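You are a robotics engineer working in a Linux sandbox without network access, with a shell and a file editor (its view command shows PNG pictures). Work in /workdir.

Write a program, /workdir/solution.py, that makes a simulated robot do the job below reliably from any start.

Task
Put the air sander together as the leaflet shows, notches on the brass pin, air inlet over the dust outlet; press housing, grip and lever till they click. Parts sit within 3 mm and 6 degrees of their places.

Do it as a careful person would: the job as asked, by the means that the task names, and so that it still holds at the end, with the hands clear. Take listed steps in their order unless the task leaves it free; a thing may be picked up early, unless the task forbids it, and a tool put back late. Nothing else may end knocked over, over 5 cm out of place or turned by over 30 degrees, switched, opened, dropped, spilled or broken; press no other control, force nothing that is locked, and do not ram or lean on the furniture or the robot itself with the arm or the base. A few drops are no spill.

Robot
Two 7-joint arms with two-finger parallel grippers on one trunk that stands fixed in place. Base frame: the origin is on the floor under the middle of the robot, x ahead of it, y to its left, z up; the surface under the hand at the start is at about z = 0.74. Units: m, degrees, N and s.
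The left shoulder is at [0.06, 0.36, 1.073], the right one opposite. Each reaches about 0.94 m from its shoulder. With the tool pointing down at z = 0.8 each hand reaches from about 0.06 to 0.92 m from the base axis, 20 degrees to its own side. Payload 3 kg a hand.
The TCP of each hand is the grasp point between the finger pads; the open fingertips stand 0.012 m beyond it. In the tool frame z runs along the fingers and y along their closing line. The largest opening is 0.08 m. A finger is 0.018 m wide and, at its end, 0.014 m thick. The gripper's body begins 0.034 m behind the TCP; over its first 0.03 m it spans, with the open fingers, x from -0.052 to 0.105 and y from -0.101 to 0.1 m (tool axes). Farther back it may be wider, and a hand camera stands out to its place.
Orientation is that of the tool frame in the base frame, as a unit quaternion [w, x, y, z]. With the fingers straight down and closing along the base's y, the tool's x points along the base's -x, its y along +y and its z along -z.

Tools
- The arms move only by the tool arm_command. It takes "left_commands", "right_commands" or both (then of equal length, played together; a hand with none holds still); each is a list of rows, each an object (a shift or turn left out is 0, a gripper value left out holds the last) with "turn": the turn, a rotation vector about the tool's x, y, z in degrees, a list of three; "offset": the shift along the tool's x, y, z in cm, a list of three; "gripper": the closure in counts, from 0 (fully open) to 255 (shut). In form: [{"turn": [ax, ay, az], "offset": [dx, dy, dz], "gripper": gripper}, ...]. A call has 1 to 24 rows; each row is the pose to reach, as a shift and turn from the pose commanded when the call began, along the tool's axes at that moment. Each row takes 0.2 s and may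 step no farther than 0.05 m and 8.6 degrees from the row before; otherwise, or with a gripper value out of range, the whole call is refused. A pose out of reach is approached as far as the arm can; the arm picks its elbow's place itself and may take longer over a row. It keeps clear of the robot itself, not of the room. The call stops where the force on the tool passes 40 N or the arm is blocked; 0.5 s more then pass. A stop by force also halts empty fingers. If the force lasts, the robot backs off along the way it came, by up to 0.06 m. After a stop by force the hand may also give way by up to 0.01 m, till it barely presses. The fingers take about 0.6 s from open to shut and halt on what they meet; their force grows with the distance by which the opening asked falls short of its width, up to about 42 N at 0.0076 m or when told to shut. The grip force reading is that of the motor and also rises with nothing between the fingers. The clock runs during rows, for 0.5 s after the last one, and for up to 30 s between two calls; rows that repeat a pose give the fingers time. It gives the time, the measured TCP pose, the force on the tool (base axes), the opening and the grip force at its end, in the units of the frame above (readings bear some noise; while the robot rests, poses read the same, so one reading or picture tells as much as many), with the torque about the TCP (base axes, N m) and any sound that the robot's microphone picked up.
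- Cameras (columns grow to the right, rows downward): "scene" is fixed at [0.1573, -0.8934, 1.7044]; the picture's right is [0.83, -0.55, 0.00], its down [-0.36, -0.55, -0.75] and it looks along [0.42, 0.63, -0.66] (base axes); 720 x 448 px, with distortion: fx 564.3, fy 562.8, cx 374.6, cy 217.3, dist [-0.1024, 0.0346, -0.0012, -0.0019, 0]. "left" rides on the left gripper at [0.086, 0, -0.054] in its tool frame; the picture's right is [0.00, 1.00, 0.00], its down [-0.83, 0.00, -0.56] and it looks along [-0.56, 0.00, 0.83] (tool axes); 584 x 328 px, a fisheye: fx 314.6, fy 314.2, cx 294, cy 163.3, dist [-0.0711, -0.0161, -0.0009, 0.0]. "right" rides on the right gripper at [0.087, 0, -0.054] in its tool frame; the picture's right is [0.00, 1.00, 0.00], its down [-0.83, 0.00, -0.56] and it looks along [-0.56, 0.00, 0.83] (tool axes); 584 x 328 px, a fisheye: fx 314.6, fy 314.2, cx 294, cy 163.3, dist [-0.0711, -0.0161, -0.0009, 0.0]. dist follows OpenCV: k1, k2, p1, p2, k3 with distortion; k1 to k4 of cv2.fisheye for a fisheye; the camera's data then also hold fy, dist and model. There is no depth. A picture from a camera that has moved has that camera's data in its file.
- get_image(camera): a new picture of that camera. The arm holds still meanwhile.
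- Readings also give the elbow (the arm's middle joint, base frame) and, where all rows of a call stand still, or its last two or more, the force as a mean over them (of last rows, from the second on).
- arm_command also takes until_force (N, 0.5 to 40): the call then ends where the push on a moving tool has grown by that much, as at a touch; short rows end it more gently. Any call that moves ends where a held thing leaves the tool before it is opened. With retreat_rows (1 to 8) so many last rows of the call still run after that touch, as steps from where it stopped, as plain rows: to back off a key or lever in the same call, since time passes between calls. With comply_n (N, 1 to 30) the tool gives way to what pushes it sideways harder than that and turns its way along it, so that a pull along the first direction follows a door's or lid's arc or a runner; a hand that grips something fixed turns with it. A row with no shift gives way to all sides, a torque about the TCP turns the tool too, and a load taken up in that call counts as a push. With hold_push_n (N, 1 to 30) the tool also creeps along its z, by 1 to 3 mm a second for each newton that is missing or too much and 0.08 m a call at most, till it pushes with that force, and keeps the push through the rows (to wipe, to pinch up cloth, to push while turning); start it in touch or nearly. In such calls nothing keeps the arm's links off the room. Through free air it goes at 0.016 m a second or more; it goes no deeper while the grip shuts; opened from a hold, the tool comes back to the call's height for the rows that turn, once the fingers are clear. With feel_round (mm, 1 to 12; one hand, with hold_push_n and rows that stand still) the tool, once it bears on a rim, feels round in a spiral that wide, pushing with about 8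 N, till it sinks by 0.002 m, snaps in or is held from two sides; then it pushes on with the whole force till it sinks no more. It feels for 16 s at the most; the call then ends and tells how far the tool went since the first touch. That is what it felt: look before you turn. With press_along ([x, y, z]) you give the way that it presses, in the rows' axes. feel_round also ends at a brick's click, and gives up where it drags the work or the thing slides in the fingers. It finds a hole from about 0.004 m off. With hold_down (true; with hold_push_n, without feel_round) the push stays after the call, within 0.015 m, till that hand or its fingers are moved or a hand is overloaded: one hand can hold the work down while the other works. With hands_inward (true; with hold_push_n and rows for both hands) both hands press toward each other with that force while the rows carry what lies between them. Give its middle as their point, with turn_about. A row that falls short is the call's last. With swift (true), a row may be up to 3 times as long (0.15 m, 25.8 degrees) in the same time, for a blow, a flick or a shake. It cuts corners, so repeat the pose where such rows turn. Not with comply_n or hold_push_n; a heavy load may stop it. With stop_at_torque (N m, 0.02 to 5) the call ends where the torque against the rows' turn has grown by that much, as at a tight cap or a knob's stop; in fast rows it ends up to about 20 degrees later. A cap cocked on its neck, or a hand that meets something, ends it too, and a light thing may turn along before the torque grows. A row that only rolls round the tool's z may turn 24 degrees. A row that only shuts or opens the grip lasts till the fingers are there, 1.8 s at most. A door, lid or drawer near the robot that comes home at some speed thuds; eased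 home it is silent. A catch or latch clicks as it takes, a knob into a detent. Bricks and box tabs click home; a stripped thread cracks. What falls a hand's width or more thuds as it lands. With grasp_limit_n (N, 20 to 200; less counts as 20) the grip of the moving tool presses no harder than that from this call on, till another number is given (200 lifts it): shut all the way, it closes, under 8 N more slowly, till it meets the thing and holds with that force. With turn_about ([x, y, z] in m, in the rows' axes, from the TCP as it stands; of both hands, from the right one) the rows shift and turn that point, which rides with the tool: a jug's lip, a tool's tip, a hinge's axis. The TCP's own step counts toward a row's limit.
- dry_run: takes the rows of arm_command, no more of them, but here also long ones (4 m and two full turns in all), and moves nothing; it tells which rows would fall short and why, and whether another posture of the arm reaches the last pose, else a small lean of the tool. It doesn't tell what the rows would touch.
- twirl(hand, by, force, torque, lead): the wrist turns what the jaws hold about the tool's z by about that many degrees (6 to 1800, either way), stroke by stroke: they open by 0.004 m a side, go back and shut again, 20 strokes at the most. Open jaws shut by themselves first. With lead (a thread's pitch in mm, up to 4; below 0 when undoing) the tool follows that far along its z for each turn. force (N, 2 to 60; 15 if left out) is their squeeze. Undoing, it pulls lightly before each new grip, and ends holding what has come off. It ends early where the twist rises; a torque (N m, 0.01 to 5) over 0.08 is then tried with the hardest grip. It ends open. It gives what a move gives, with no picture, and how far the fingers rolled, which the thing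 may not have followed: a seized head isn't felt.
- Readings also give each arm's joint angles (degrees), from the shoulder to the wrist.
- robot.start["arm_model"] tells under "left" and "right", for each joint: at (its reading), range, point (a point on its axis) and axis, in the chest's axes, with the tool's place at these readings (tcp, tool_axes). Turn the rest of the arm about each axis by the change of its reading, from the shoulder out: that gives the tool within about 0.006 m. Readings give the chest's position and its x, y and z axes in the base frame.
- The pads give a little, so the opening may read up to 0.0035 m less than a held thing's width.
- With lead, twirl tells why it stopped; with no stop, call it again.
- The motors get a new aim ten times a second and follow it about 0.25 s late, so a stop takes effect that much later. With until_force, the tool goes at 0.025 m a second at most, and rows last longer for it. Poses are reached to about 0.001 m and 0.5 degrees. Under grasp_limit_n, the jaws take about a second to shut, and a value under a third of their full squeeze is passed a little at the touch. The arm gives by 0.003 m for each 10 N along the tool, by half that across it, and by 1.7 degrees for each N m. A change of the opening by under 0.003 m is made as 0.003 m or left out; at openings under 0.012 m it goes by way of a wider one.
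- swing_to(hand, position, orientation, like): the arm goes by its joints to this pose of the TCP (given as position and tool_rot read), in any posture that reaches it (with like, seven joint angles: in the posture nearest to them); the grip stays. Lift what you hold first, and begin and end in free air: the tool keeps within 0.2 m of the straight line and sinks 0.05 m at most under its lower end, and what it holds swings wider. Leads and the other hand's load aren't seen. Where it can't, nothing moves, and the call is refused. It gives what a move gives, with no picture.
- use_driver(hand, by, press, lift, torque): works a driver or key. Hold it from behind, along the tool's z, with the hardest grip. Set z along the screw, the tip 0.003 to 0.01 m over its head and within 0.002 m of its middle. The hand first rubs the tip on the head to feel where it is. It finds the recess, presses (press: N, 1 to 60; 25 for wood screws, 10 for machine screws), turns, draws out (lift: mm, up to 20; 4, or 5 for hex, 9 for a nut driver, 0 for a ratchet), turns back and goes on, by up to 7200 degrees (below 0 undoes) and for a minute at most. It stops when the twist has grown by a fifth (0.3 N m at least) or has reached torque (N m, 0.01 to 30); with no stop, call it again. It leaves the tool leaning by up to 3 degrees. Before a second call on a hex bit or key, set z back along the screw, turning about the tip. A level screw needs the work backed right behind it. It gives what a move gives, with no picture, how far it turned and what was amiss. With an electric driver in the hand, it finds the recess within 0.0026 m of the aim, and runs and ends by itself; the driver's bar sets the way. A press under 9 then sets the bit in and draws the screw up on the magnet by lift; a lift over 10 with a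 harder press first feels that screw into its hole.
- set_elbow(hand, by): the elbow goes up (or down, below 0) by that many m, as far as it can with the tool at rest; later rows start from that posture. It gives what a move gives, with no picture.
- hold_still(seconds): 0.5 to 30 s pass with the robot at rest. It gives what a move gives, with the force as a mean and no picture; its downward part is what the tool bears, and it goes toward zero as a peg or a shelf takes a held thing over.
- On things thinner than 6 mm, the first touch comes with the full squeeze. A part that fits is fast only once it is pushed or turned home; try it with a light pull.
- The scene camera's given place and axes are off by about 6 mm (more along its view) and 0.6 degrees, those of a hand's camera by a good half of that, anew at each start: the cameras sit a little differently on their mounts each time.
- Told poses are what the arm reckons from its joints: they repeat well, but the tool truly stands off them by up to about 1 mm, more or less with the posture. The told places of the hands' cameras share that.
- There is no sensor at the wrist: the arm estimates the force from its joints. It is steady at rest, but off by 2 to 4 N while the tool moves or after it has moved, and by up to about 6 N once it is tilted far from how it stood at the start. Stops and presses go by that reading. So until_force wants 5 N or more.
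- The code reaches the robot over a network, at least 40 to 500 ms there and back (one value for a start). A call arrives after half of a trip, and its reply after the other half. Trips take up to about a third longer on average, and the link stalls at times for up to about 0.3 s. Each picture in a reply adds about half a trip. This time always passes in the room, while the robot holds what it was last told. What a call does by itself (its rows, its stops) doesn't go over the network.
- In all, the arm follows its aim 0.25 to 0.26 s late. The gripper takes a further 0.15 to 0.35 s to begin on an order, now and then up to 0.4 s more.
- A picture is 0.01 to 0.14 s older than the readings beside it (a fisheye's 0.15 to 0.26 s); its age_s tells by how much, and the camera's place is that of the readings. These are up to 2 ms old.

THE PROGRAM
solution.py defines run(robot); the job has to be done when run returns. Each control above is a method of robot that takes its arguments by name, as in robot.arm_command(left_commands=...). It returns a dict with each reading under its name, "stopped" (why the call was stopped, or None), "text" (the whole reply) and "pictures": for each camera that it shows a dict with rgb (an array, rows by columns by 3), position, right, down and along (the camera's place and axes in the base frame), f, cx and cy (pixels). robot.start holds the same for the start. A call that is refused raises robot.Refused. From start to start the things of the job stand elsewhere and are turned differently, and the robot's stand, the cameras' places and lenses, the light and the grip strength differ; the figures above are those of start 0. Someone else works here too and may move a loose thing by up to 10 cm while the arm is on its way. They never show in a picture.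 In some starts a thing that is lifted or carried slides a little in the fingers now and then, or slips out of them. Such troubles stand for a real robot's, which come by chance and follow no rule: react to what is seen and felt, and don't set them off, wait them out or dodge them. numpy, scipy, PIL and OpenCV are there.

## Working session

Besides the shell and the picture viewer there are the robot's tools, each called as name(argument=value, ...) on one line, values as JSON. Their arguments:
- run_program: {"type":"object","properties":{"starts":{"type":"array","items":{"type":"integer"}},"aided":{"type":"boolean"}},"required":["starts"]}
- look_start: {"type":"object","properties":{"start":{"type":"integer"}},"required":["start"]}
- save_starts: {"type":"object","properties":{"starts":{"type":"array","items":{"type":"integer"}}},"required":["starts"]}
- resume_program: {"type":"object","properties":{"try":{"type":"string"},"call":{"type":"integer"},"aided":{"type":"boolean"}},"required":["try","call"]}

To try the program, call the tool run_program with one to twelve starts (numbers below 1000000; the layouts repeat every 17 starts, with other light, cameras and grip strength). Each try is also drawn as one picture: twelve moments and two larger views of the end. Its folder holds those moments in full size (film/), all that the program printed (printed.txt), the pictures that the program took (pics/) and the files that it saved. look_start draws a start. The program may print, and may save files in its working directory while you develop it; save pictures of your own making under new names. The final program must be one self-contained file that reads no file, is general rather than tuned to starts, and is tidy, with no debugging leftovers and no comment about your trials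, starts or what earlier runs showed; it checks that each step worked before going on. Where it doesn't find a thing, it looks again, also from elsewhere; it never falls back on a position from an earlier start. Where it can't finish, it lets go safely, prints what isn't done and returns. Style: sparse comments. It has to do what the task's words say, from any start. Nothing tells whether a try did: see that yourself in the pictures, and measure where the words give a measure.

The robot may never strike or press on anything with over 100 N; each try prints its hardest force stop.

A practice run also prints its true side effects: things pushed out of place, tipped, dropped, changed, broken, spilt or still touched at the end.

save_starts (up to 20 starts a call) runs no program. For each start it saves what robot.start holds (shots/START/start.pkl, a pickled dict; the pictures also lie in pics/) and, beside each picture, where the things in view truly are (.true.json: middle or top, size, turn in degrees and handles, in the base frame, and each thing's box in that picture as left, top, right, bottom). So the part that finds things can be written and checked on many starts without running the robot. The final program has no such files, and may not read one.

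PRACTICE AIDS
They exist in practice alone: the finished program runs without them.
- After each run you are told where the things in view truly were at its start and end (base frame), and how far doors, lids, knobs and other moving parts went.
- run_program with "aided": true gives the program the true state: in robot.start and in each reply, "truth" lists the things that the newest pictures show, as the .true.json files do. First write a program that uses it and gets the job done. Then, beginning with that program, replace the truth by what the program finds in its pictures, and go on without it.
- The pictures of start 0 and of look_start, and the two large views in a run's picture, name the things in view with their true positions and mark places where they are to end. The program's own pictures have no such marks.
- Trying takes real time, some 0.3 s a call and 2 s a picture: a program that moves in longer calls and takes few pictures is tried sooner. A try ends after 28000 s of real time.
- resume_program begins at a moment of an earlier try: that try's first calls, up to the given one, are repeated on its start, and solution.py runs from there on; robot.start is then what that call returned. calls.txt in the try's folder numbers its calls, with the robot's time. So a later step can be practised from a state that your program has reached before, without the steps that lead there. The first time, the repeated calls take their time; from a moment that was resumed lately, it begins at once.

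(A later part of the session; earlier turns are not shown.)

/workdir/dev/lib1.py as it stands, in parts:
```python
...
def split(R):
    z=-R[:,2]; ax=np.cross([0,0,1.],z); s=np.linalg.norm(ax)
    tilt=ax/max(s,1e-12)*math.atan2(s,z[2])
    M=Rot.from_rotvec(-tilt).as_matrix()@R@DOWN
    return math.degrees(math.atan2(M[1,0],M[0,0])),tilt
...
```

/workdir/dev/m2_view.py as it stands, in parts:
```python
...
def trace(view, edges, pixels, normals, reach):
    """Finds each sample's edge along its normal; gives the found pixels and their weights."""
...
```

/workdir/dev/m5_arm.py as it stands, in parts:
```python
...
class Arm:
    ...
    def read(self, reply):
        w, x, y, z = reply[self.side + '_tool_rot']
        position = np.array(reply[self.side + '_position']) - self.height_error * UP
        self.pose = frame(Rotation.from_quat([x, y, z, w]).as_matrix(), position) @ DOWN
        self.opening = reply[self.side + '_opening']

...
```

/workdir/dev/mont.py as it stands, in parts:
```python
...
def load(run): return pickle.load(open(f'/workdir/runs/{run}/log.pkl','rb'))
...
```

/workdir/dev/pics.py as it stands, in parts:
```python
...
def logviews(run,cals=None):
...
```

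```bash
cd /workdir/dev; sed -n 330,630p m7_job.py
```

```text
                            key=lambda other: apart(other.pose, thing.pose) - HEIGHTS[other.kind] * MM)[:3]
            for count, other in itertools.product((1, 3), others):
                without = (other, *others[1:count]) if count > 1 else (other,)
                if self.best_grip(thing, shifting, without=without) or self.way_to_take(thing, step, without):
                    break
            else:
                raise Trouble(f'the {step.name} cannot be reached')
            if not self.inspect(other):
                return
            thing = other
            family = grips_to_right if has_fallen(thing.pose) else grips_to_shift
            way = self.best_grip(thing, family(thing.kind, thing.pose))
            if way is None:
                raise Trouble(f'the {thing.kind} cannot be moved out of the way')
        self.pick(thing, *way)
        self.put_aside(way[0])

    def pick(self, thing, arm, grip):
        kind, wide = thing.kind, wide_opening(grip.width)
        self.travel(arm, thing.pose @ grip.pick @ shift(z=55 * MM), wide)
        view = arm.look()
        if not self.on_sander(thing.pose):
            pose, share = settle(kind, thing.pose, view, 6 if kind == 'vane' else 3)
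            if share < 0.6 or apart(pose, thing.pose) > 7 * MM:
                arm.snags.append(arm.aim)
                raise Trouble(f'the {kind} is not where it was')
            thing.pose = vane_foot(pose, view) if kind == 'vane' and not has_fallen(pose) else pose
        hand = thing.pose @ grip.pick
        flat = kind == 'vane' and has_fallen(thing.pose)
        arm.snags.append(hand)
        arm.move(hand @ shift(z=26 * MM), 10)
        arm.home_in(hand @ shift(z=20 * MM), (0.4, 0.4))
        if arm.lower(hand @ shift(z=-1.5 * MM * flat), 1.0 if flat else 2.5, 7, hand[:3, 2]) > 1.5 + 1.5 * flat:
            raise Trouble(f'the hand met something on its way to the {kind}')
        held = inverse(arm.pose) @ hand @ grip.held
        held[1, 3] = grip.held[1, 3]
        self.close_on(arm, Load(kind, held, grip.width))
        arm.snags.pop()
        if thing in self.loose:
            self.loose.remove(thing)
        if kind != 'vane':
            arm.load.learn(arm.look())
        arm.move(raised(arm.aim, 60) if self.on_sander(thing.pose) else arm.aim @ shift(z=40 * MM), 6)

    def close_on(self, arm, load):
        # The palm grip is soft, so it gets only a light squeeze.
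        arm.set_opening(54 if load.kind == 'grip' else 0)
        if abs(arm.opening / MM - load.width) > (1.2 if load.kind == 'vane' else 3.0):
            arm.set_opening(wide_opening(load.width))
            raise Trouble(f'the fingers missed the {load.kind}')
        arm.load = load
        for each in self.arms:
            each.clicked = False

    def let_go(self, arm):
        width, arm.load = arm.load.width, None
        arm.set_opening(width + 12)
        arm.move(arm.aim @ shift(z=55 * MM), 10)

    def put_aside(self, arm):
        """Sets what the hand holds down on open mat, where it is easy to take again."""
        kind, held = arm.load.kind, arm.load.held
        step = next(step for step in STEPS[len(self.stack):] if step.kind == kind)
        rest, points = setting_down(kind, held), self.obstacles()
        tall = points[points[:, 2] > TABLE + (0 if kind == 'housing' else 40) * MM]
        options = []
        for spot in self.spots:
            room = np.linalg.norm(points[:, :2] - spot, axis=1).min() / MM - (70 if kind in ('housing', 'lever') else 30)
            far = min(np.linalg.norm(tall[:, :2] - spot, axis=1).min() / MM, 200)
            for yaw in range(0, 360, 45) if room > 25 else ():
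                pose = shift(*spot, TABLE) @ turn(yaw) @ rest
                hand = pose @ inverse(held)
                options.append((arm.strain(hand) + (200 - far) / 15 + max(0, 70 - room) / 15 + apart(hand, arm.aim) / 0.15
                                + 20 * max(0, np.linalg.norm(spot - SHOULDERS[arm.side][:2]) - 0.65)
                                + 30 * max(0, 0.42 - spot[0]), pose, hand))
        options = sorted((option for option in options if option[0] < math.inf), key=lambda option: option[0])
        options = [option[1:] for option in options[:200] if clearance(option[2], 80, points) > 15]
        if not options:
            raise Trouble(f'there is no room to put the {kind} down')

        def lying(pose):
            return Thing(kind, pose if kind == 'vane' else on_table(kind, pose[:2, 3], heading(pose)), staged=True)

        pose, hand = next((option for option in options if self.way_to_take(lying(option[0]), step)), options[0])
        self.travel(arm, raised(hand, 15))
        arm.lower(raised(hand, -5), 1.0, 6)
        self.loose.append(lying(pose))
        self.let_go(arm)

    def hand_over(self, giver, step):
        """Passes a vane that is pinched by its edges to the other hand, which takes it by its faces."""
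        taker = next(arm for arm in self.arms if arm is not giver)
        station = shift(0.45, 0, TABLE + 0.27) @ turn(0, 0, 45 if giver.side == 'left' else -45)
        self.travel(giver, max((station @ turn(flip) @ inverse(giver.load.held) for flip in (0, 180)), key=lambda pose: pose[2, 2]))
        grip = min((grip for grip in grips_to_fit(step) if lean(grip.pick) < 1 and abs(heading(grip.pick)) < 1),
                   key=lambda grip: grip.cost + taker.strain(self.base @ step.seat @ turn(grip.twirl) @ inverse(grip.held)))
        hand = station @ grip.pick
        self.cross(taker, hand @ shift(z=150 * MM))
        views, vane = [], station
        try:
            for standoff in (60, 22):
                taker.move(vane @ grip.pick @ shift(z=standoff * MM), 15, wide_opening(grip.width))
                views.append(taker.look())
                shape = partial(vane_edges, above=13)
                vane = sweep(views[-1], shape, vane, 6, step=0.75)
                vane, share = fit(shape, vane, views, (3, 3, 1.5, 0, 0, 0), (5, 3, 2, 2))
                if share < 0.55:
                    raise Trouble('the vane is not to be seen in the other hand')
            hand = vane @ grip.pick
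            taker.home_in(hand @ shift(z=12 * MM), (0.4, 0.4))
            if taker.lower(hand, 1.5, 7, hand[:3, 2]) > 2:
                raise Trouble('the hands met in passing the vane')
            held = inverse(taker.pose) @ vane
            self.close_on(taker, Load('vane', shift(held[0, 3], 0, held[2, 3]), grip.width))
            giver.load = None
            giver.set_opening(30)
        finally:
            taker.move(taker.aim @ shift(z=100 * MM), 10)
        return taker, grip

    def aim_point(self, arm, step, twirl):
        """Where the held part has to go, from a view taken just above the sander."""
        load = arm.load
        # A lever that points at the camera hides what is below it.
        asides = (70, -70, 70, -70) if step.kind == 'lever' and load.held[0, 0] > 0 else (0, 0, 50, -50)
        for aside in asides:
            above = raised(self.base @ step.seat @ turn(twirl) @ inverse(load.held), step.entry + 45) @ shift(0, aside * MM)
            if not reaches(arm.side, above) or clearance(above, 80, self.furniture) < 2:
                continue
            self.travel(arm, above)
            view = arm.look()
            load.follow(view)
            hidden = load.solids(view.hand)
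            if not self.locate_base(view, hidden):
                self.find_base(arm)
            elif step.kind not in CARRIERS or self.refit(CARRIERS[step.kind], view, hidden):
                return self.seat_of(step) @ turn(twirl)
        raise Trouble(f'the seat of the {step.name} is out of sight or out of reach')

    def seat_of(self, step):
        if step.kind not in CARRIERS:
            return self.base @ step.seat
        index = next(k for k, other in enumerate(STEPS) if other.kind == CARRIERS[step.kind])
        return self.base @ self.stack[index][1] @ inverse(STEPS[index].seat) @ step.seat

    def refit(self, kind, view, hidden):
        """Measures a fitted part anew; tells whether it could be seen."""
        index = next(k for k, entry in enumerate(self.stack) if entry[0] == kind)
        if kind == 'rotor':
            hidden = [*hidden, *solids_of('base', self.base)[2:]]
        pose, share = fit(EDGES[kind], self.base @ self.stack[index][1], [view], (1, 1, 0, 0, 0, 3), (4, 3, 2), hidden)
        if share > 0.5:
            self.stack[index] = (kind, inverse(self.base) @ pose)
        return share > 0.5

    def insert(self, arm, step, twirl):
        """Lowers the held part onto its seat; where it catches, aims anew a little to the side."""
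        if step.kind == 'vane':
            tolerance, force = (0.5, 0.12), 7
            offsets = [(0, 0), (0, 0), (0.4, 0.35), (0.4, -0.35), (-0.5, 0), (0, 0.7), (0, -0.7), (1.0, 0)]
        else:
            tolerance, force = (0.25, 0.25), 13
            offsets = [(0, 0), (0, 0), (0.7, 0), (-0.7, 0), (0, 0.7), (0, -0.7)]
        for x, y in offsets:
            hand = self.aim_point(arm, step, twirl) @ turn(-twirl) @ shift(x * MM, y * MM) @ turn(twirl) @ inverse(arm.load.held)
            if apart(arm.aim, hand) > 20 * MM:
                arm.move(raised(hand, step.entry + 45), 20)
            arm.move(raised(hand, step.entry + 9), 10)
            arm.home_in(raised(hand, step.entry + 2), tolerance)
            left = arm.lower(raised(hand, step.release), 1.0 if step.entry < 30 else 1.5, force) + step.release
            if left < (step.release + 3 if step.kind == 'vane' else max(step.proud, step.release + 2.5)):
                return self.let_go(arm)
            arm.move(raised(arm.aim, step.entry + 6 - left), 4)
        raise Trouble(f'the {step.name} does not go on')

    def examine(self, step):
        """The pose of this step's part if it is on the sander, be it on its seat or above it."""
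        shape = partial(fitted_edges, step.kind, not self.stack)
        yaws = {'rotor': range(-36, 36, 6), 'housing': range(-20, 21, 5)}.get(step.kind, (0,))
        shifts = np.mgrid[-1:2, -1:2, 0:step.entry + 3].reshape(3, -1).T * MM
        near = [arm for arm in self.arms if apart(arm.aim, self.seat_of(step)) < 30 * MM and lean(arm.aim) < 10
                and 60 * MM < arm.aim[2, 3] - self.seat_of(step)[2, 3] < 0.14]
        tried = [arm.aim for arm in near]
        others = self.views_of(place_of(self.seat_of(step)), 90 + HEIGHTS[step.kind], tried=tried)
        for arm, view in itertools.islice(itertools.chain(((arm, arm.look()) for arm in near), others), 3):
            if not self.locate_base(view):
                self.find_base(arm)
                continue
            seat = self.seat_of(step)
            hidden = solids_of('base', self.base)[2:] if step.kind not in PRESSED else []
            scores = np.array([contrast(view, shape, seat @ turn(yaw), shifts, hidden) for yaw in yaws])
            which, where = np.unravel_index((scores - 0.05 * (shifts[:, 2] > 2 * MM)).argmax(), scores.shape)
            guess = shift(*shifts[where]) @ seat @ turn(yaws[which])
            tilt = 0 if step.kind == 'vane' else 0.5 if shifts[where, 2] < 3 * MM else 4
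            pose, share = fit(shape, guess, [view], (0.6, 0.6, 3, tilt, tilt, 3), (6, 4, 3, 2), hidden)
            if share > 0.62:
                return pose
        return None

    def is_on(self, step, pose):
        off = inverse(self.seat_of(step)) @ pose
        turned = abs(heading(off)) > 3 and step.kind in ('rotor', 'housing')
        return off[2, 3] < (step.proud + (step.kind in PRESSED)) * MM and not turned

    def press(self, step):
        """Presses a part home with the fingertips; on the bearing they straddle the shaft."""
        top = shift(*carry(self.seat_of(step), UP * (HEIGHTS[step.kind] + 12) * MM))
        options = [(arm, top @ turn(yaw)) for arm in self.arms for yaw in (heading(arm.aim), *range(0, 360, 45))]
        arm, top = min(options, key=lambda option: option[0].strain(option[1]) + 2 * option[0].parked
                       + angle_between(option[0].aim, option[1]) / 45 + crowding(clearance(option[1], 12, self.furniture)))
        self.travel(arm, raised(top, 25), 13 if step.kind == 'bearing' else 0)

        def clicked():
            return any(each.clicked for each in self.arms)

        left = arm.lower(raised(top, -4), 1.5, 6) - 4
        for force in (30,) if step.kind == 'bearing' else (18, 28, 36):
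            if left < step.proud + 2 and not (clicked() and left < 1.5):
                left = arm.lower(raised(top, -15), 1.0, force) - 15
        arm.move(raised(top, 45), 10)
        if left > 2.2 or not (clicked() or step.kind == 'bearing'):
            raise Trouble(f'the {step.name} has not gone home')

    def advance(self, step):
        """Does the next thing that this step needs; tells whether its part is now fitted."""
        pose = self.examine(step) if self.brought else None
        if pose is not None and self.is_on(step, pose):
            if step.kind in PRESSED:
                self.press(step)
            self.stack.append((step.kind, step.seat))
            return True
        if pose is None and self.brought:
            self.brought = False
            if self.missing(step.kind) > 0:
                self.search(step.kind, self.last_seen)
        thing = self.find(step.kind) if pose is None else Thing(step.kind, pose)
        way = self.way_to_take(thing, step)
        if way is None:
            self.make_way(thing, step)
            return False
        arm, grip = way
        self.pick(thing, arm, grip)
        if has_fallen(thing.pose):
            if step.kind != 'vane':
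                self.put_aside(arm)
                return False
            arm, grip = self.hand_over(arm, step)
        self.brought, self.last_seen = True, place_of(self.base)
        self.insert(arm, step, grip.twirl)
        return False

    def prepare(self):
        views = self.survey()
        if self.base is None:
            raise Trouble('the base cannot be found')
        for arm in self.arms:
            if not arm.mounting.any():
                self.calibrate(arm)
        self.map_bench(views)
        return True

    def empty_hands(self):
        for arm in self.arms:
            if arm.load:
                self.put_aside(arm)
                self.brought = False

    def persist(self, action, tries):
        """Repeats an action, from whatever state the last try left, until it tells that it is done."""
        self.brought = False
        for _ in range(tries):
            try:
                self.empty_hands()
                if action():
                    return
            except Missing:
                raise
            except Dropped as trouble:
                print(trouble)
                self.brought, self.last_seen = True, trouble.place
            except Trouble as trouble:
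                print(trouble)
        raise Trouble('it has not worked after many tries')

    def work(self):
        self.persist(self.prepare, 4)
        for step in STEPS:
            self.persist(partial(self.advance, step), 16)

    def withdraw(self):
        """Sets down whatever is held and takes the hands clear."""
        for action in (self.empty_hands, *(partial(self.park, arm) for arm in self.arms)):
            for _ in range(2):
                try:
                    action()
                    break
                except Trouble as trouble:
                    print(trouble)
```

```bash
cd /workdir/dev; cat pics.py s1.py dv.py; cat t.sh; ls; ls ../runs | head -80; df -h /workdir | tail -1
```

```text
import sys
from dv import *
def logviews(run,cals=None):
    L=pickle.load(open(f'/workdir/runs/{run}/log.pkl','rb'));V={}
    for l in L:
        if l['kind']=='pic' and l['cam']!='scene':
            h=l['cam'];m=l.get('mounting',np.zeros(6)) if cals is None else cals[h]
            v=View(l['pic'],np.array(l['state'][h+'_position'])-l.get('dz',0)*UP,l['state'][h+'_opening'],m);v.tag=l['tag'];v.side=h;v.n=l['n'];v.truth=l.get('truth');v.run=run
            for k in('base','stack','load','loose'): setattr(v,k,l.get(k))
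            V[l['n']]=v
    return V
def crop(v,z=2,size=(320,300),centre=None,g=.75):
    c=np.array(centre if centre is not None else (294,185.));W,H=size
    M=np.array([[-z,0,W/2+z*c[0]],[0,-z,H/2+z*c[1]]])
    im=cv2.warpAffine((255*(v.image.clip(0,255)/255)**g)[...,::-1].astype(np.uint8),M,(W,H),flags=cv2.INTER_CUBIC)
    cv2.putText(im,f'{v.run[4:]} {v.n} {v.tag}',(3,13),0,.42,(255,255,0),1);return im
def pick_views(specs):
    out=[]
    for spec in specs:
        run,sel=spec.split(':');V=logviews(run);sel=sel.split(',')
        out+=[v for n,v in V.items() if any((s.isdigit() and int(s)==n) or (not s.isdigit() and s in v.tag) for s in sel)]
    return out
if __name__=='__main__':
    z=float(sys.argv[1]);cols=int(sys.argv[2]);vs=pick_views(sys.argv[3:])
    W=1600//cols
    sheet([crop(v,z,(W,min(int(W*.95),int(328*z))),(294,164 if W*.95>=328*z else 180)) for v in vs[:24]],cols)
from pics import *
BLUE=(-0.2,-0.8,1.0,1)
def make(d):
    def shape(eye):
        plate=outline([block((-d['L'],d['L']),(-d['W'],d['W']),(0,d['T']))],eye,BLUE,3)
        rows=[plate]
        for k in range(-2,3):
            x=k*d['P']
            for (a,b,o) in (((x-d['l'],-d['w']),(x+d['l'],-d['w']),(0,-1,0)),((x-d['l'],d['w']),(x+d['l'],d['w']),(0,1,0)),((x-d['l'],-d['w']),(x-d['l'],d['w']),(-1,0,0)),((x+d['l'],-d['w']),(x+d['l'],d['w']),(1,0,0))):
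                e=line_edge((*a,d['h']),(*b,d['h']),o,BRIGHT,8)[1:-1]
                if (eye-e[0,:3])@np.array(o)>.03: rows.append(e)
            for (a,b,o) in (((x-d['a'],-d['b']),(x+d['a'],-d['b']),(0,-1,0)),((x-d['a'],d['b']),(x+d['a'],d['b']),(0,1,0)),((x-d['a'],-d['b']),(x-d['a'],d['b']),(-1,0,0)),((x+d['a'],-d['b']),(x+d['a'],d['b']),(1,0,0))):
                rows.append(line_edge((*a,d['h']),(*b,d['h']),o,DARK,6)[1:-1])
        return np.vstack(rows)
    return shape
G=[]
for run,lo,hi in (('017_start15',330,600),('017_start6',330,450)):
    V=logviews(run);vs=[v for n,v in V.items() if lo<n<hi and any(t['name']=='vane stand' for t in v.truth) and v.hand[2,3]<.9]
    t=[t for t in vs[0].truth if t['name']=='vane stand'][0];P=shift(*t['centre'][:2],TABLE)@turn(t['yaw'])
    vs=[v for v in vs if apart(v.hand,P)<.13][:10];print(len(vs));G.append((P,vs))
sh,P=dimfit(make,dict(L=101.5,W=24,T=6,P=40,l=9.5,w=6,h=15,a=5.7,b=2),G,reaches=(5,4,3,3,2,2,2))
sheet([overlay(v,[(sh,p)],2.2,(530,400)) for (g,p) in zip(G,P) for v in g[1][:3]],3)
import pickle,sys,os,json
sys.path.insert(0,'/workdir/dev')
for m in ('m1_geom','m2_view','m3_parts','m4_find','m5_arm','m6_plan','m7_job'):
    if os.path.exists(f'/workdir/dev/{m}.py'): exec(compile(open(f'/workdir/dev/{m}.py').read(),m+'.py','exec'))
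from scipy.optimize import least_squares
np.set_printoptions(suppress=True,linewidth=200,precision=2)
def oldcal(x):
    return np.r_[(DOWN@MOUNT)[:3,:3].T@x[:3],x[3:6]]
def loadv(run,start):
    L=pickle.load(open(f'/workdir/runs/{run}/log.pkl','rb'));V=[]
    cal={h:oldcal(np.load(f'/workdir/dev/cal_005_start{start}_{h}.npy')) for h in HANDS}
    for l in L:
        h=l['cam']
        v=View(l['pic'],l['state'][h+'_position'],l['state'][h+'_opening'],cal[h]);v.tag=l['tag'];v.side=h;v.state=l['state'];V.append(v)
    return V
def overlay(v,items,z=3,size=None,hidden=(),label=None,g=.75):
    pts=[];allp=[]
    mask=v.unhidden(hidden,v.clear)
    for shape,pose in items:
        e,p,n=lay_over(v,shape,pose,mask)
        if len(e):
            f,w=trace(v,e,p,n,2);pts.append((p,f,w,n));allp.append(p)
    c=(np.vstack(allp).min(0)+np.vstack(allp).max(0))/2 if allp else np.array([292,164.])
    W,H=size or (480,400)
    if z is None: z=min(5,min(W/(np.ptp(np.vstack(allp)[:,0])+24),H/(np.ptp(np.vstack(allp)[:,1])+24))) if allp else 1
    M=np.array([[-z,0,W/2+z*c[0]],[0,-z,H/2+z*c[1]]])
    im=255*(v.image.clip(0,255)/255)**g;im=im*np.where(mask,1,.6)[...,None]
    im=cv2.warpAffine(im[...,::-1].astype(np.uint8),M,(W,H),flags=cv2.INTER_CUBIC)
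    for p,f,w,n in pts:
        for a,b,ww,nn in zip(p,f,w,n):
            q=M@np.r_[a,1];ok=ww>.25 and abs((b-a)@nn)<1.2
            cv2.circle(im,(int(q[0]*16),int(q[1]*16)),18,(0,255,255) if ok else (255,0,255),-1,cv2.LINE_AA,4)
    if label: cv2.putText(im,label,(3,13),0,.45,(255,255,255),1)
    return im
def sheet(T,cols=4,out='/workdir/dev/a.png'):
    T=list(T)
    while len(T)%cols: T.append(np.zeros_like(T[0]))
    cv2.imwrite(out,np.vstack([np.hstack(T[i:i+cols]) for i in range(0,len(T),cols)]))
def show(p): 
    e=Rotation.from_matrix(p[:3,:3]).as_euler('ZYX',degrees=True)
    return f'[{p[0,3]*1e3:.2f} {p[1,3]*1e3:.2f} {p[2,3]*1e3:.2f} | {e[0]:.1f} {e[1]:.1f} {e[2]:.1f}]'
def dimfit(make,dims,groups,sig=2.,reaches=(8,5,3,3,2,2,2),psig=(5,5,.3,0,0,5)):
    """make(dims)->shape ; groups: list of (pose, views[,hidden]); joint fit of dims and poses"""
    names=list(dims);d0=np.array([dims[n] for n in names],float);d=d0.copy()
    X=np.zeros((len(groups),6));ps=np.r_[np.array(psig[:3])*MM,np.radians(psig[3:])]
    for reach in reaches:
        sh=make(dict(zip(names,d)));J=[];R=[];Wt=[]
        shs=[make(dict(zip(names,d+.05*np.eye(len(d))[k]))) for k in range(len(d))]
        for gi,g in enumerate(groups):
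            P=g[0]@nudge(X[gi])
            for v in g[1]:
                mask=v.unhidden(g[2],v.clear) if len(g)>2 else v.clear
                e,p,n=lay_over(v,sh,P,mask)
                if not len(e): continue
                f,w=trace(v,e,p,n,reach);r=((p-f)*n).sum(1);j=np.zeros((len(e),len(d)+X.size))
                for k,s2 in enumerate(shs):
                    e2,p2,n2=lay_over(v,s2,P,mask)
                    i=np.linalg.norm(p[:,None]-p2,axis=2).argmin(1)
                    j[:,k]=np.clip(((p2[i]-p)*n2[i]).sum(1)/.05,-8,8)*(np.linalg.norm(p2[i]-p,axis=1)<4)*((n2[i]*n).sum(1)>.95)
                for k in range(6):
                    j[:,len(d)+6*gi+k]=((v.project(carry(g[0]@nudge(X[gi]+1e-5*np.eye(6)[k]),e[:,:3]))-p)*n).sum(1)/1e-5
                J.append(j);R.append(r);Wt.append(w)
        J=np.vstack(J);R=np.concatenate(R);Wt=np.concatenate(Wt)
        pull=np.r_[np.full(len(d),1/sig**2),np.tile(1/np.maximum(ps,1e-9)**2,len(groups))];x=np.r_[d-d0,X.ravel()];dx=np.zeros(len(x))
        for it in range(5):
            w=Wt/(1+((R+J@dx)/max(.5,reach/4))**2)
            dx=-np.linalg.solve(J.T@(J*w[:,None])+np.diag(pull),J.T@(w*R)+pull*x)
        d+=dx[:len(d)];X+=dx[len(d):].reshape(-1,6)
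    print({n:round(float(a),2) for n,a in zip(names,d)},'med',np.median(abs(R)).round(2))
    P=[g[0]@nudge(x) for g,x in zip(groups,X)]
    for p in P: print('  ',show(p))
    return make(dict(zip(names,d))),P
#!/bin/bash
# t.sh RUN from to : compact trace
awk -v a=$2 -v b=$3 '$1>=a && $1<=b' /workdir/runs/$1/trace.txt | sed 's/the force on the tool changed by as much as was asked; the commanded pose now lies on the row.s line, as far along as the tool got/touch/; s/ 0\.0 0\.0\]/]/g; s/  */ /g' | grep -v "> aim_point\|= inspect\|= find\|> find\|> let_go\|= advance\|touch$" | cut -c1-${4:-130}
a.png
b.png
b1.py
b2.py
build.sh
c.png
calL.npy
cal_005_start0_left.npy
cal_005_start0_right.npy
cal_005_start3_left.npy
cal_005_start3_right.npy
cal_005_start9_left.npy
cal_005_start9_right.npy
calls.py
col.py
col2.py
d.png
d1.py
dv.py
e1.py
ex1.py
ex2.py
ex3.py
ex4.py
ex5.py
ex6.py
ex7.py
ex8.py
exp.sh
f1.py
f2.py
f3.py
g1.py
g2.py
g3.py
g4.py
g5.py
g6.py
h1.py
lay.py
lib0.py
lib1.py
m0.png
m12.png
m1_geom.py
m2_view.py
m3_parts.py
m4.png
m4_find.py
m5_arm.py
m6_plan.py
m7_job.py
m8.png
m8_run.py
mont.py
moves.py
old1
p1.py
p2.py
p3.py
pics.py
s1.py
slips.py
st.py
sv.py
t.sh
tab.py
tail_dev.py
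v0.py
v1.py
v2.py
v3.py
v4.py
v5.py
v6.py
v7.py
v8.py
v9.py
vanes.pkl
vl.py
002_start1
003_start0
004_start0
005_start0
005_start3
005_start9
006_start3
007_start20
007_start3
009_start0
010_start0
011_start34
011_start35
011_start36
011_start37
011_start38
011_start39
011_start40
011_start41
011_start42
012_start43
012_start44
012_start45
012_start46
012_start47
012_start48
012_start49
012_start50
013_start0
013_start1
013_start2
013_start3
014_start1
015_start1
015_start10
015_start11
015_start12
015_start13
015_start2
015_start3
015_start4
015_start6
015_start7
015_start8
015_start9
016_start1
016_start2
016_start4
016_start5
017_start0
017_start10
017_start11
017_start12
017_start13
017_start14
017_start15
017_start3
017_start6
017_start7
017_start8
017_start9
/dev/vda        252G  5.6G   76G   7% /
```

View /workdir/start0/pics/000_scene.png

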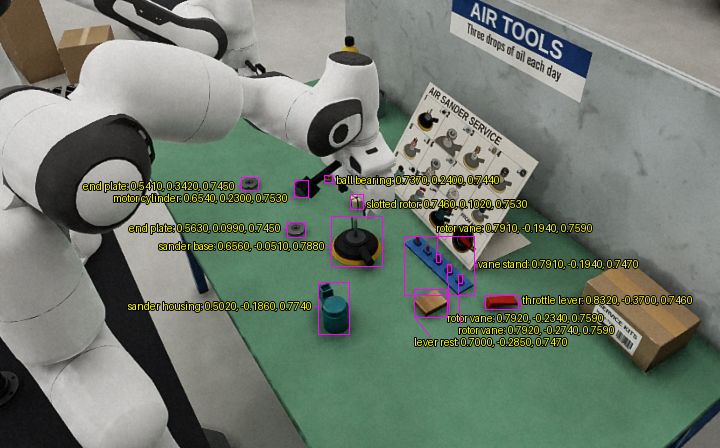

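```bash
cd /workdir/dev; python3 pics.py 1.6 4 017_start6:367,371,383,387 017_start9:1281,1285,1153,1189 017_start15:214,359 017_start13:583 ; cat e1.py; python3 - <<'E'
from pics import *
V=logviews('017_start6')
v=V[367]
for t in v.truth: print(t)
E
```

```text
import sys
from pics import *
def at(v,P,z=5,size=(320,260)):
    return crop(v,z,size,v.project(np.array([P]))[0])
if __name__=='__main__':
    vs=pick_views(sys.argv[1:])
    sheet([at(v,carry(v.base,UP*.076)) for v in vs[:25]],5)
{'name': 'sander base', 'centre': [0.653, 0.038, 0.788], 'size': [0.148, 0.125, 0.097], 'yaw': -84.0, 'tilt': 0, 'foot_top_z': [0.74, 0.837]}
{'name': 'end plate', 'centre': [0.768, 0.02, 0.745], 'size': [0.048, 0.048, 0.01], 'yaw': -166.0, 'tilt': 0, 'foot_top_z': [0.74, 0.75]}
{'name': 'end plate', 'centre': [0.651, 0.049, 0.785], 'size': [0.048, 0.048, 0.01], 'yaw': -85.0, 'tilt': 0, 'foot_top_z': [0.78, 0.79]}
{'name': 'motor cylinder', 'centre': [0.653, 0.05, 0.803], 'size': [0.048, 0.048, 0.026], 'yaw': -84.0, 'tilt': 0, 'foot_top_z': [0.79, 0.816]}
{'name': 'slotted rotor', 'centre': [0.652, 0.05, 0.803], 'size': [0.034, 0.034, 0.026], 'yaw': -12.0, 'tilt': 0, 'foot_top_z': [0.79, 0.816]}
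{'name': 'rotor vane', 'centre': [0.653, 0.037, 0.803], 'size': [0.01, 0.003, 0.025], 'yaw': -84.0, 'tilt': 0, 'foot_top_z': [0.79, 0.815]}
{'name': 'rotor vane', 'centre': [0.758, -0.082, 0.745], 'size': [0.01, 0.003, 0.025], 'yaw': 159.0, 'tilt': 90, 'foot_top_z': [0.74, 0.75]}
{'name': 'rotor vane', 'centre': [0.665, 0.046, 0.803], 'size': [0.01, 0.003, 0.025], 'yaw': -13.0, 'tilt': 0, 'foot_top_z': [0.79, 0.815]}
{'name': 'rotor vane', 'centre': [0.64, 0.045, 0.803], 'size': [0.01, 0.003, 0.025], 'yaw': -156.0, 'tilt': 0, 'foot_top_z': [0.79, 0.815]}
{'name': 'rotor vane', 'centre': [0.659, 0.061, 0.803], 'size': [0.01, 0.003, 0.025], 'yaw': -120.0, 'tilt': 0, 'foot_top_z': [0.79, 0.815]}
{'name': 'ball bearing', 'centre': [0.713, 0.377, 0.744], 'size': [0.024, 0.024, 0.009], 'yaw': -119.0, 'tilt': 0, 'foot_top_z': [0.74, 0.749]}
{'name': 'sander housing', 'centre': [0.612, -0.457, 0.774], 'size': [0.115, 0.058, 0.068], 'yaw': -135.0, 'tilt': 0, 'foot_top_z': [0.74, 0.808]}
{'name': 'palm grip', 'centre': [0.832, 0.316, 0.749], 'size': [0.059, 0.059, 0.018], 'yaw': -171.0, 'tilt': 0, 'foot_top_z': [0.74, 0.758]}
{'name': 'throttle lever', 'centre': [0.575, -0.202, 0.746], 'size': [0.07, 0.026, 0.023], 'yaw': -104.0, 'tilt': 14, 'foot_top_z': [0.726, 0.766]}
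{'name': 'vane stand', 'centre': [0.829, -0.131, 0.747], 'size': [0.203, 0.048, 0.015], 'yaw': -87.0, 'tilt': 0, 'foot_top_z': [0.74, 0.755]}
{'name': 'lever rest', 'centre': [0.75, -0.235, 0.747], 'size': [0.044, 0.06, 0.014], 'yaw': -90.0, 'tilt': 0, 'foot_top_z': [0.74, 0.754]}
```

View /workdir/dev/a.png

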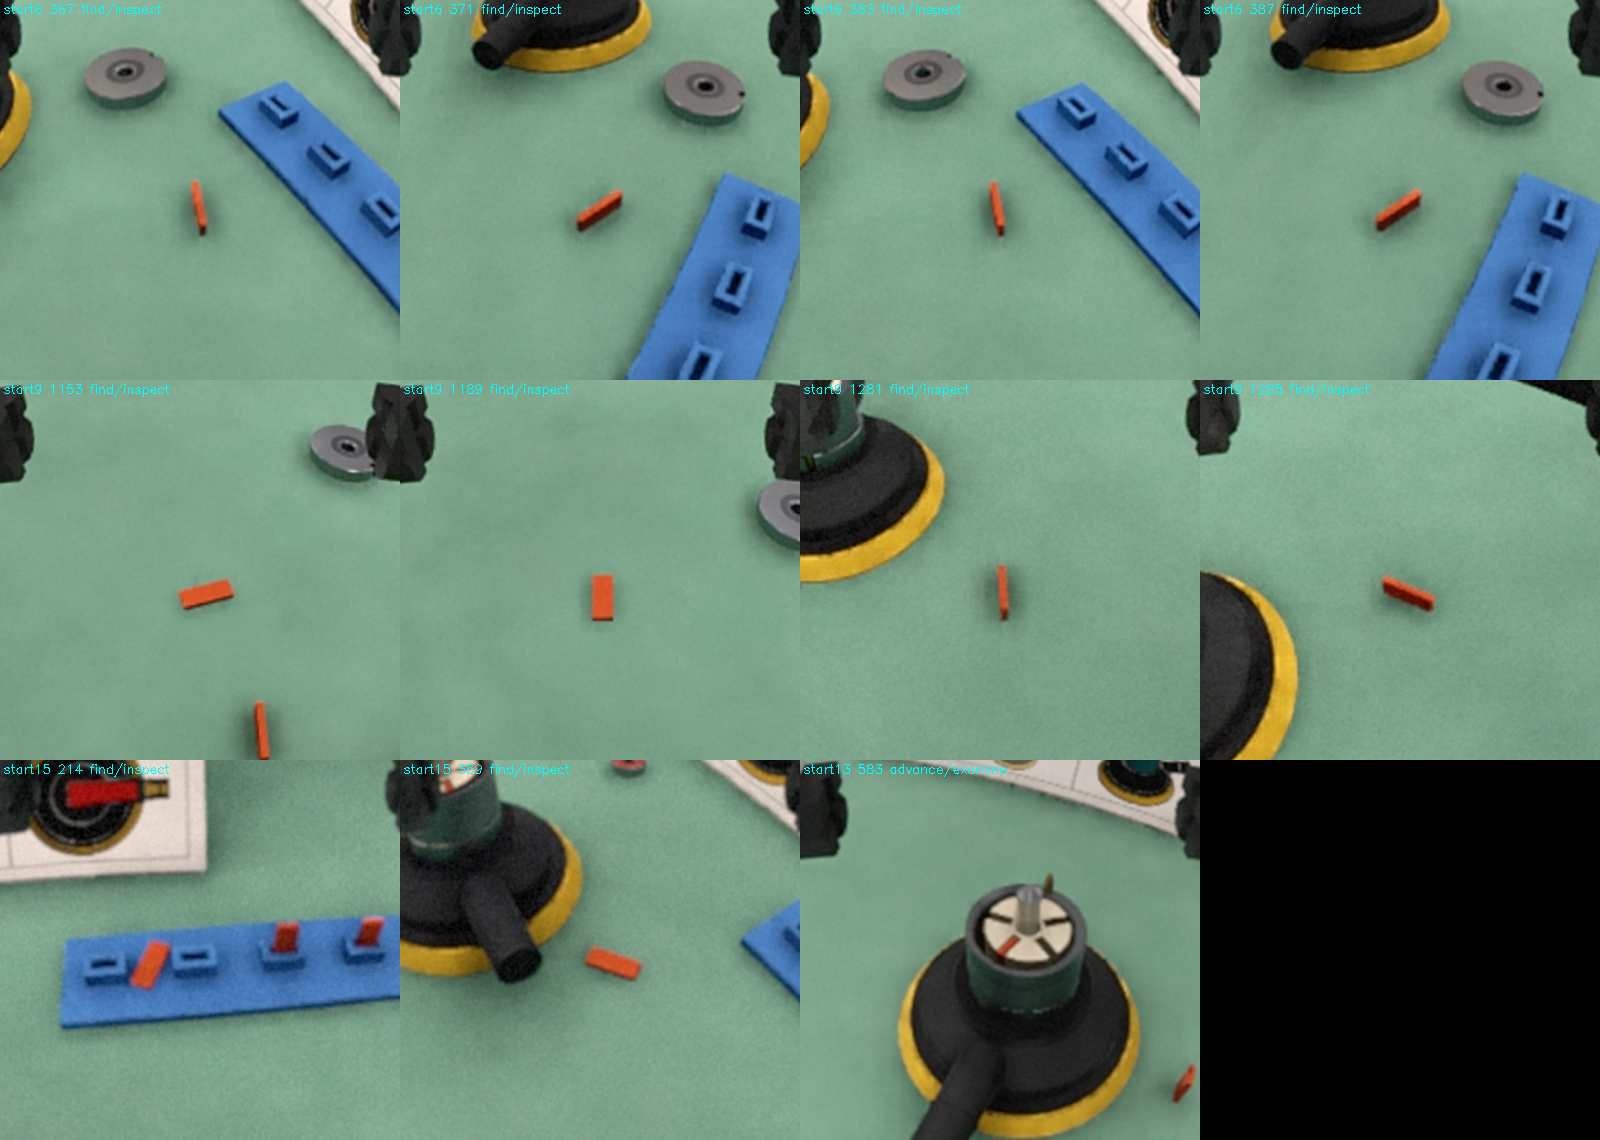

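```bash
cd /workdir/dev; cat sv.py p3.py | head -70; grep -h "put_aside" -A4 ../runs/017_start{7,8,9,10,11,12,13}/trace.txt | grep -c "> put_aside"; python3 - <<'E'
from pics import *
import re
for s in (7,8,9,10,11,12,13):
    run=f'017_start{s}'
    T=open(f'../runs/{run}/trace.txt').read().split('\n')
    ns=[int(l.split()[0]) for l in T if '> put_aside' in l]
    if not ns: continue
    L=pickle.load(open(f'/workdir/runs/{run}/log.pkl','rb'))
    for n in ns:
        pics=[l for l in L if l['kind']=='pic' and l['n']>n][:2]
        pre=[l for l in L if l['kind']=='pic' and l['n']<=n][-1]
        if not pics: continue
        print(run,n,pre['load'][0] if pre['load'] else None,[(t['centre'],t['tilt']) for t in pics[0]['truth'] if t['name']=='rotor vane' and t['centre'][2]<.757])
E
```

```text
import glob
from pics import *
src=open('/workdir/dev/ex6.py').read();exec(src[:src.index('def calibrate')])
def survey_of(s):
    run=glob.glob(f'/workdir/runs/01[12]_start{s}')[0].split('/')[-1]
    V=list(logviews(run).values());L=pickle.load(open(f'/workdir/runs/{run}/log.pkl','rb'))
    T={}
    for t in L[-1]['truth']+[t for v in V for t in v.truth]:
        if not any(k[0]==t['name'] and np.linalg.norm(np.subtract(k[1],t['centre']))<.005 for k in T): T[(t['name'],tuple(t['centre']))]=t
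    return V,list(T.values())
if __name__=='__main__':
    T=[]
    for s in (37,48):
        V,tr=survey_of(s)
        T+=[cv2.resize(v.image.clip(0,255).astype(np.uint8)[::-1,::-1,::-1],None,fx=.9,fy=.9,interpolation=cv2.INTER_AREA) for v in V]
    sheet(T,3)
    for s in range(34,51):
        V,tr=survey_of(s);W=true_poses(tr);lf=[t for t in tr if t['name']=='leaflet']
        line=f'{s} '
        if lf:
            L=shift(*lf[0]['centre'][:2],.74)@turn(lf[0]['yaw']+90);line+=f"{lf[0]['centre'][:2]} {lf[0]['yaw']} "
            def rel(p): q=inverse(L)@p;return f'({-q[0,3]*1e3-96.5:.0f},{q[1,3]*1e3:.0f})'
            for k,v in sorted(W.items()):
                r=''.join(rel(p) for p in v if abs((inverse(L)@p)[1,3])<.32 and -(inverse(L)@p)[0,3]-.0965<.12)
                if r: line+=' '+k[:3]+r
        print(line)
from sv import *
class Fake:
    start=pickle.load(open('/workdir/shots/0/start.pkl','rb'))
for s in range(34,51):
    V,tr=survey_of(s);W=true_poses(tr);J=Job(Fake())
    J.base=W['base'][0];J.loose=[Thing(k,on_table(k,p[:2,3],heading(p))) for k,v in W.items() if k!='base' for p in v];J.map_bench(V)
    lf=[t for t in tr if t['name']=='leaflet'];line=f'{s%17} '
    if s==34: print(lf)
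    P=np.zeros((0,3))
    if lf:
        L=shift(*lf[0]['centre'][:2],.74)@turn(lf[0]['yaw']+90);w=lf[0]['size'][0]/2
        P=carry(L,np.array([[-.0965+z/1.9,y,z] for z in np.arange(0,.25,.004) for y in np.arange(-w,w,.004)]))
    for t in sorted([t for t in J.loose if t.kind=='vane'],key=lambda t:-t.pose[1,3]):
        pose=t.pose if abs(heading(t.pose)-90)<90 else t.pose@turn(180)
        hand=pose@shift(z=29.5*MM);F=J.furniture[J.furniture[:,2]>.78]
        line+=f'({clearance(hand,28,F):.0f},{clearance(hand,28,P):.0f},{min(stretch(h,hand) for h in HANDS)*1e3:.0f}) '
    print(line)
79
017_start7 422 vane [([0.417, 0.188, 0.753], 0)]
017_start7 707 grip []
017_start7 779 grip []
017_start7 850 grip []
017_start7 926 grip []
017_start7 992 grip []
017_start7 1063 grip []
017_start7 1139 grip []
017_start7 1210 grip []
017_start7 1287 grip []
017_start7 1358 grip []
017_start7 1428 grip []
017_start7 1507 grip []
017_start7 1581 grip []
017_start7 1654 grip []
017_start7 1731 grip []
017_start8 372 vane [([0.464, -0.245, 0.753], 0)]
017_start8 460 vane [([0.464, -0.244, 0.753], 0)]
017_start8 553 vane [([0.464, -0.244, 0.753], 3)]
017_start8 640 vane [([0.464, -0.244, 0.753], 0)]
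017_start8 725 vane [([0.464, -0.245, 0.753], 1)]
017_start8 810 vane [([0.464, -0.245, 0.753], 0)]
017_start8 899 vane [([0.464, -0.244, 0.753], 0)]
017_start8 993 vane [([0.464, -0.245, 0.753], 1)]
017_start8 1089 vane [([0.464, -0.244, 0.753], 0)]
017_start8 1174 vane [([0.464, -0.245, 0.753], 1)]
017_start8 1276 vane [([0.463, -0.245, 0.753], 0)]
017_start8 1365 vane [([0.464, -0.245, 0.753], 1)]
017_start8 1460 vane [([0.464, -0.245, 0.753], 0)]
017_start8 1550 vane [([0.464, -0.245, 0.753], 0)]
017_start9 322 vane [([0.393, 0.117, 0.753], 0)]
017_start9 412 vane [([0.393, 0.116, 0.753], 0)]
017_start9 503 vane [([0.393, 0.118, 0.753], 0)]
017_start9 601 vane [([0.393, 0.117, 0.753], 0)]
017_start9 686 vane [([0.393, 0.116, 0.753], 0)]
017_start9 776 vane [([0.393, 0.117, 0.753], 0)]
017_start9 857 vane [([0.393, 0.119, 0.753], 0)]
017_start9 946 vane [([0.435, 0.006, 0.745], 90)]
017_start9 1084 vane [([0.435, 0.006, 0.745], 90), ([0.413, 0.077, 0.741], 90)]
017_start9 1172 None [([0.435, 0.006, 0.745], 90), ([0.393, 0.13, 0.741], 90)]
017_start10 316 vane [([0.465, -0.148, 0.753], 0)]
017_start10 666 grip []
017_start10 742 grip []
017_start10 810 grip []
017_start10 882 grip []
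017_start10 957 grip []
017_start10 1044 grip []
017_start10 1116 grip []
017_start10 1188 grip []
017_start10 1258 grip []
017_start10 1328 grip []
017_start10 1403 grip []
017_start10 1474 grip []
017_start10 1543 grip []
017_start10 1614 grip []
017_start11 393 vane [([0.416, 0.212, 0.753], 0)]
017_start11 491 vane [([0.416, 0.213, 0.753], 0)]
017_start11 585 vane [([0.416, 0.212, 0.753], 1)]
017_start12 408 vane [([0.464, 0.092, 0.753], 0)]
017_start12 497 vane [([0.463, 0.092, 0.753], 1)]
017_start12 589 vane [([0.464, 0.092, 0.753], 0)]
017_start12 682 vane [([0.464, 0.092, 0.753], 0)]
017_start12 786 vane [([0.464, 0.091, 0.753], 1)]
017_start12 878 vane [([0.464, 0.092, 0.753], 0)]
017_start12 967 vane [([0.464, 0.092, 0.753], 0)]
017_start12 1062 vane [([0.464, 0.092, 0.753], 1)]
017_start12 1152 vane [([0.465, 0.092, 0.753], 1)]
017_start12 1241 vane [([0.464, 0.092, 0.753], 0)]
017_start12 1340 vane [([0.464, 0.092, 0.753], 0)]
017_start12 1430 vane [([0.464, 0.092, 0.753], 0)]
017_start12 1518 vane [([0.464, 0.092, 0.753], 0)]
017_start12 1610 vane [([0.464, 0.092, 0.753], 0)]
017_start13 355 vane [([0.634, -0.458, 0.753], 0)]
017_start13 444 vane [([0.633, -0.459, 0.753], 0)]
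017_start13 554 vane [([0.634, -0.458, 0.753], 0)]
```

```bash
cd /workdir/dev; ./t.sh 017_start9 1186 1260 150 | head -70
```

```text
1189 fallen vane -> ([392.49 142.01 741.45 | -0.8 0.9 89.0] 0.99)
1189 fallen vane -> ([392.33 139.72 745.76 | -0.7 0.5 87.8] 0.63)
1189 fallen vane -> ([392.33 120.54 740.00 | 41.1] 0.44)
1189 > pick vane[392.49 142.01 741.45 | -0.8 0.9 89.0] right Grip([0.00 10.60 25.00 | 90.0 90.0 0.0] 0)
1193 settle vane -> ([392.25 141.69 741.45 | -0.5 0.9 89.0] 1.00)
1196 = lower 1.00 7 [0.02 0.02 1. ] -> 1.76
1198 > hand_over right vane 4
1207 fit vane_edges view1207 d [-0.36 0.37 -0.14 | 0.0] 0.82
1209 fit vane_edges view1207 d [-0.50 0.05 0.16 | 0.0] 0.89
1214 = lower 1.50 7 [0. 0.71 0.71] -> 0.56
1217 = hand_over -> (left Grip([-3.00 0.00 29.50 | 0.0] 180))
1217 > insert left vane 4 180
1225 fit <lambda> view1225 d [0.63 -0.09 0.00 | 0.0] 1.00
1225 fit base_edges view1225 d [-0.60 -0.09 0.00 | 0.2] 1.00
1225 fit rotor_edges view1225 d [0.12 0.19 0.00 | 0.2] 1.00
1225 = aim_point -> [534.14 -52.51 790.00 | -109.4]
1228 = lower 1.00 7 -> 3.74
1231 fit <lambda> view1231 d [-0.00 -0.02 0.00 | 0.0] 1.00
1231 fit base_edges view1231 d [0.18 0.33 0.00 | 0.1] 1.00
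1231 fit rotor_edges view1231 d [0.03 0.02 0.00 | -0.1] 1.00
1231 = aim_point -> [534.51 -52.68 790.00 | -109.4]
1234 = lower 1.00 7 -> 3.74
1237 fit <lambda> view1237 d [0.04 -0.01 0.00 | 0.0] 1.00
1237 fit base_edges view1237 d [-0.04 -0.05 0.00 | -0.0] 1.00
1237 fit rotor_edges view1237 d [-0.05 0.03 0.00 | -0.0] 1.00
1237 = aim_point -> [534.48 -52.58 790.00 | -109.4]
1242 = lower 1.00 7 -> 3.74
1245 fit <lambda> view1245 d [-0.05 0.01 0.00 | 0.0] 1.00
1245 fit base_edges view1245 d [-0.19 0.39 0.00 | -0.0] 1.00
1245 fit rotor_edges view1245 d [0.07 -0.04 0.00 | -0.0] 1.00
1245 = aim_point -> [534.84 -52.44 790.00 | -109.5]
1250 = lower 1.00 7 -> 4.54
1253 fit <lambda> view1253 d [-0.88 -0.01 0.00 | 0.0] 1.00
1253 fit base_edges view1253 d [0.16 -0.35 0.00 | -0.1] 1.00
1253 fit rotor_edges view1253 d [0.04 -0.13 0.00 | 0.1] 1.00
1253 = aim_point -> [534.37 -52.71 790.00 | -109.4]
1258 = lower 1.00 7 -> 3.54
```

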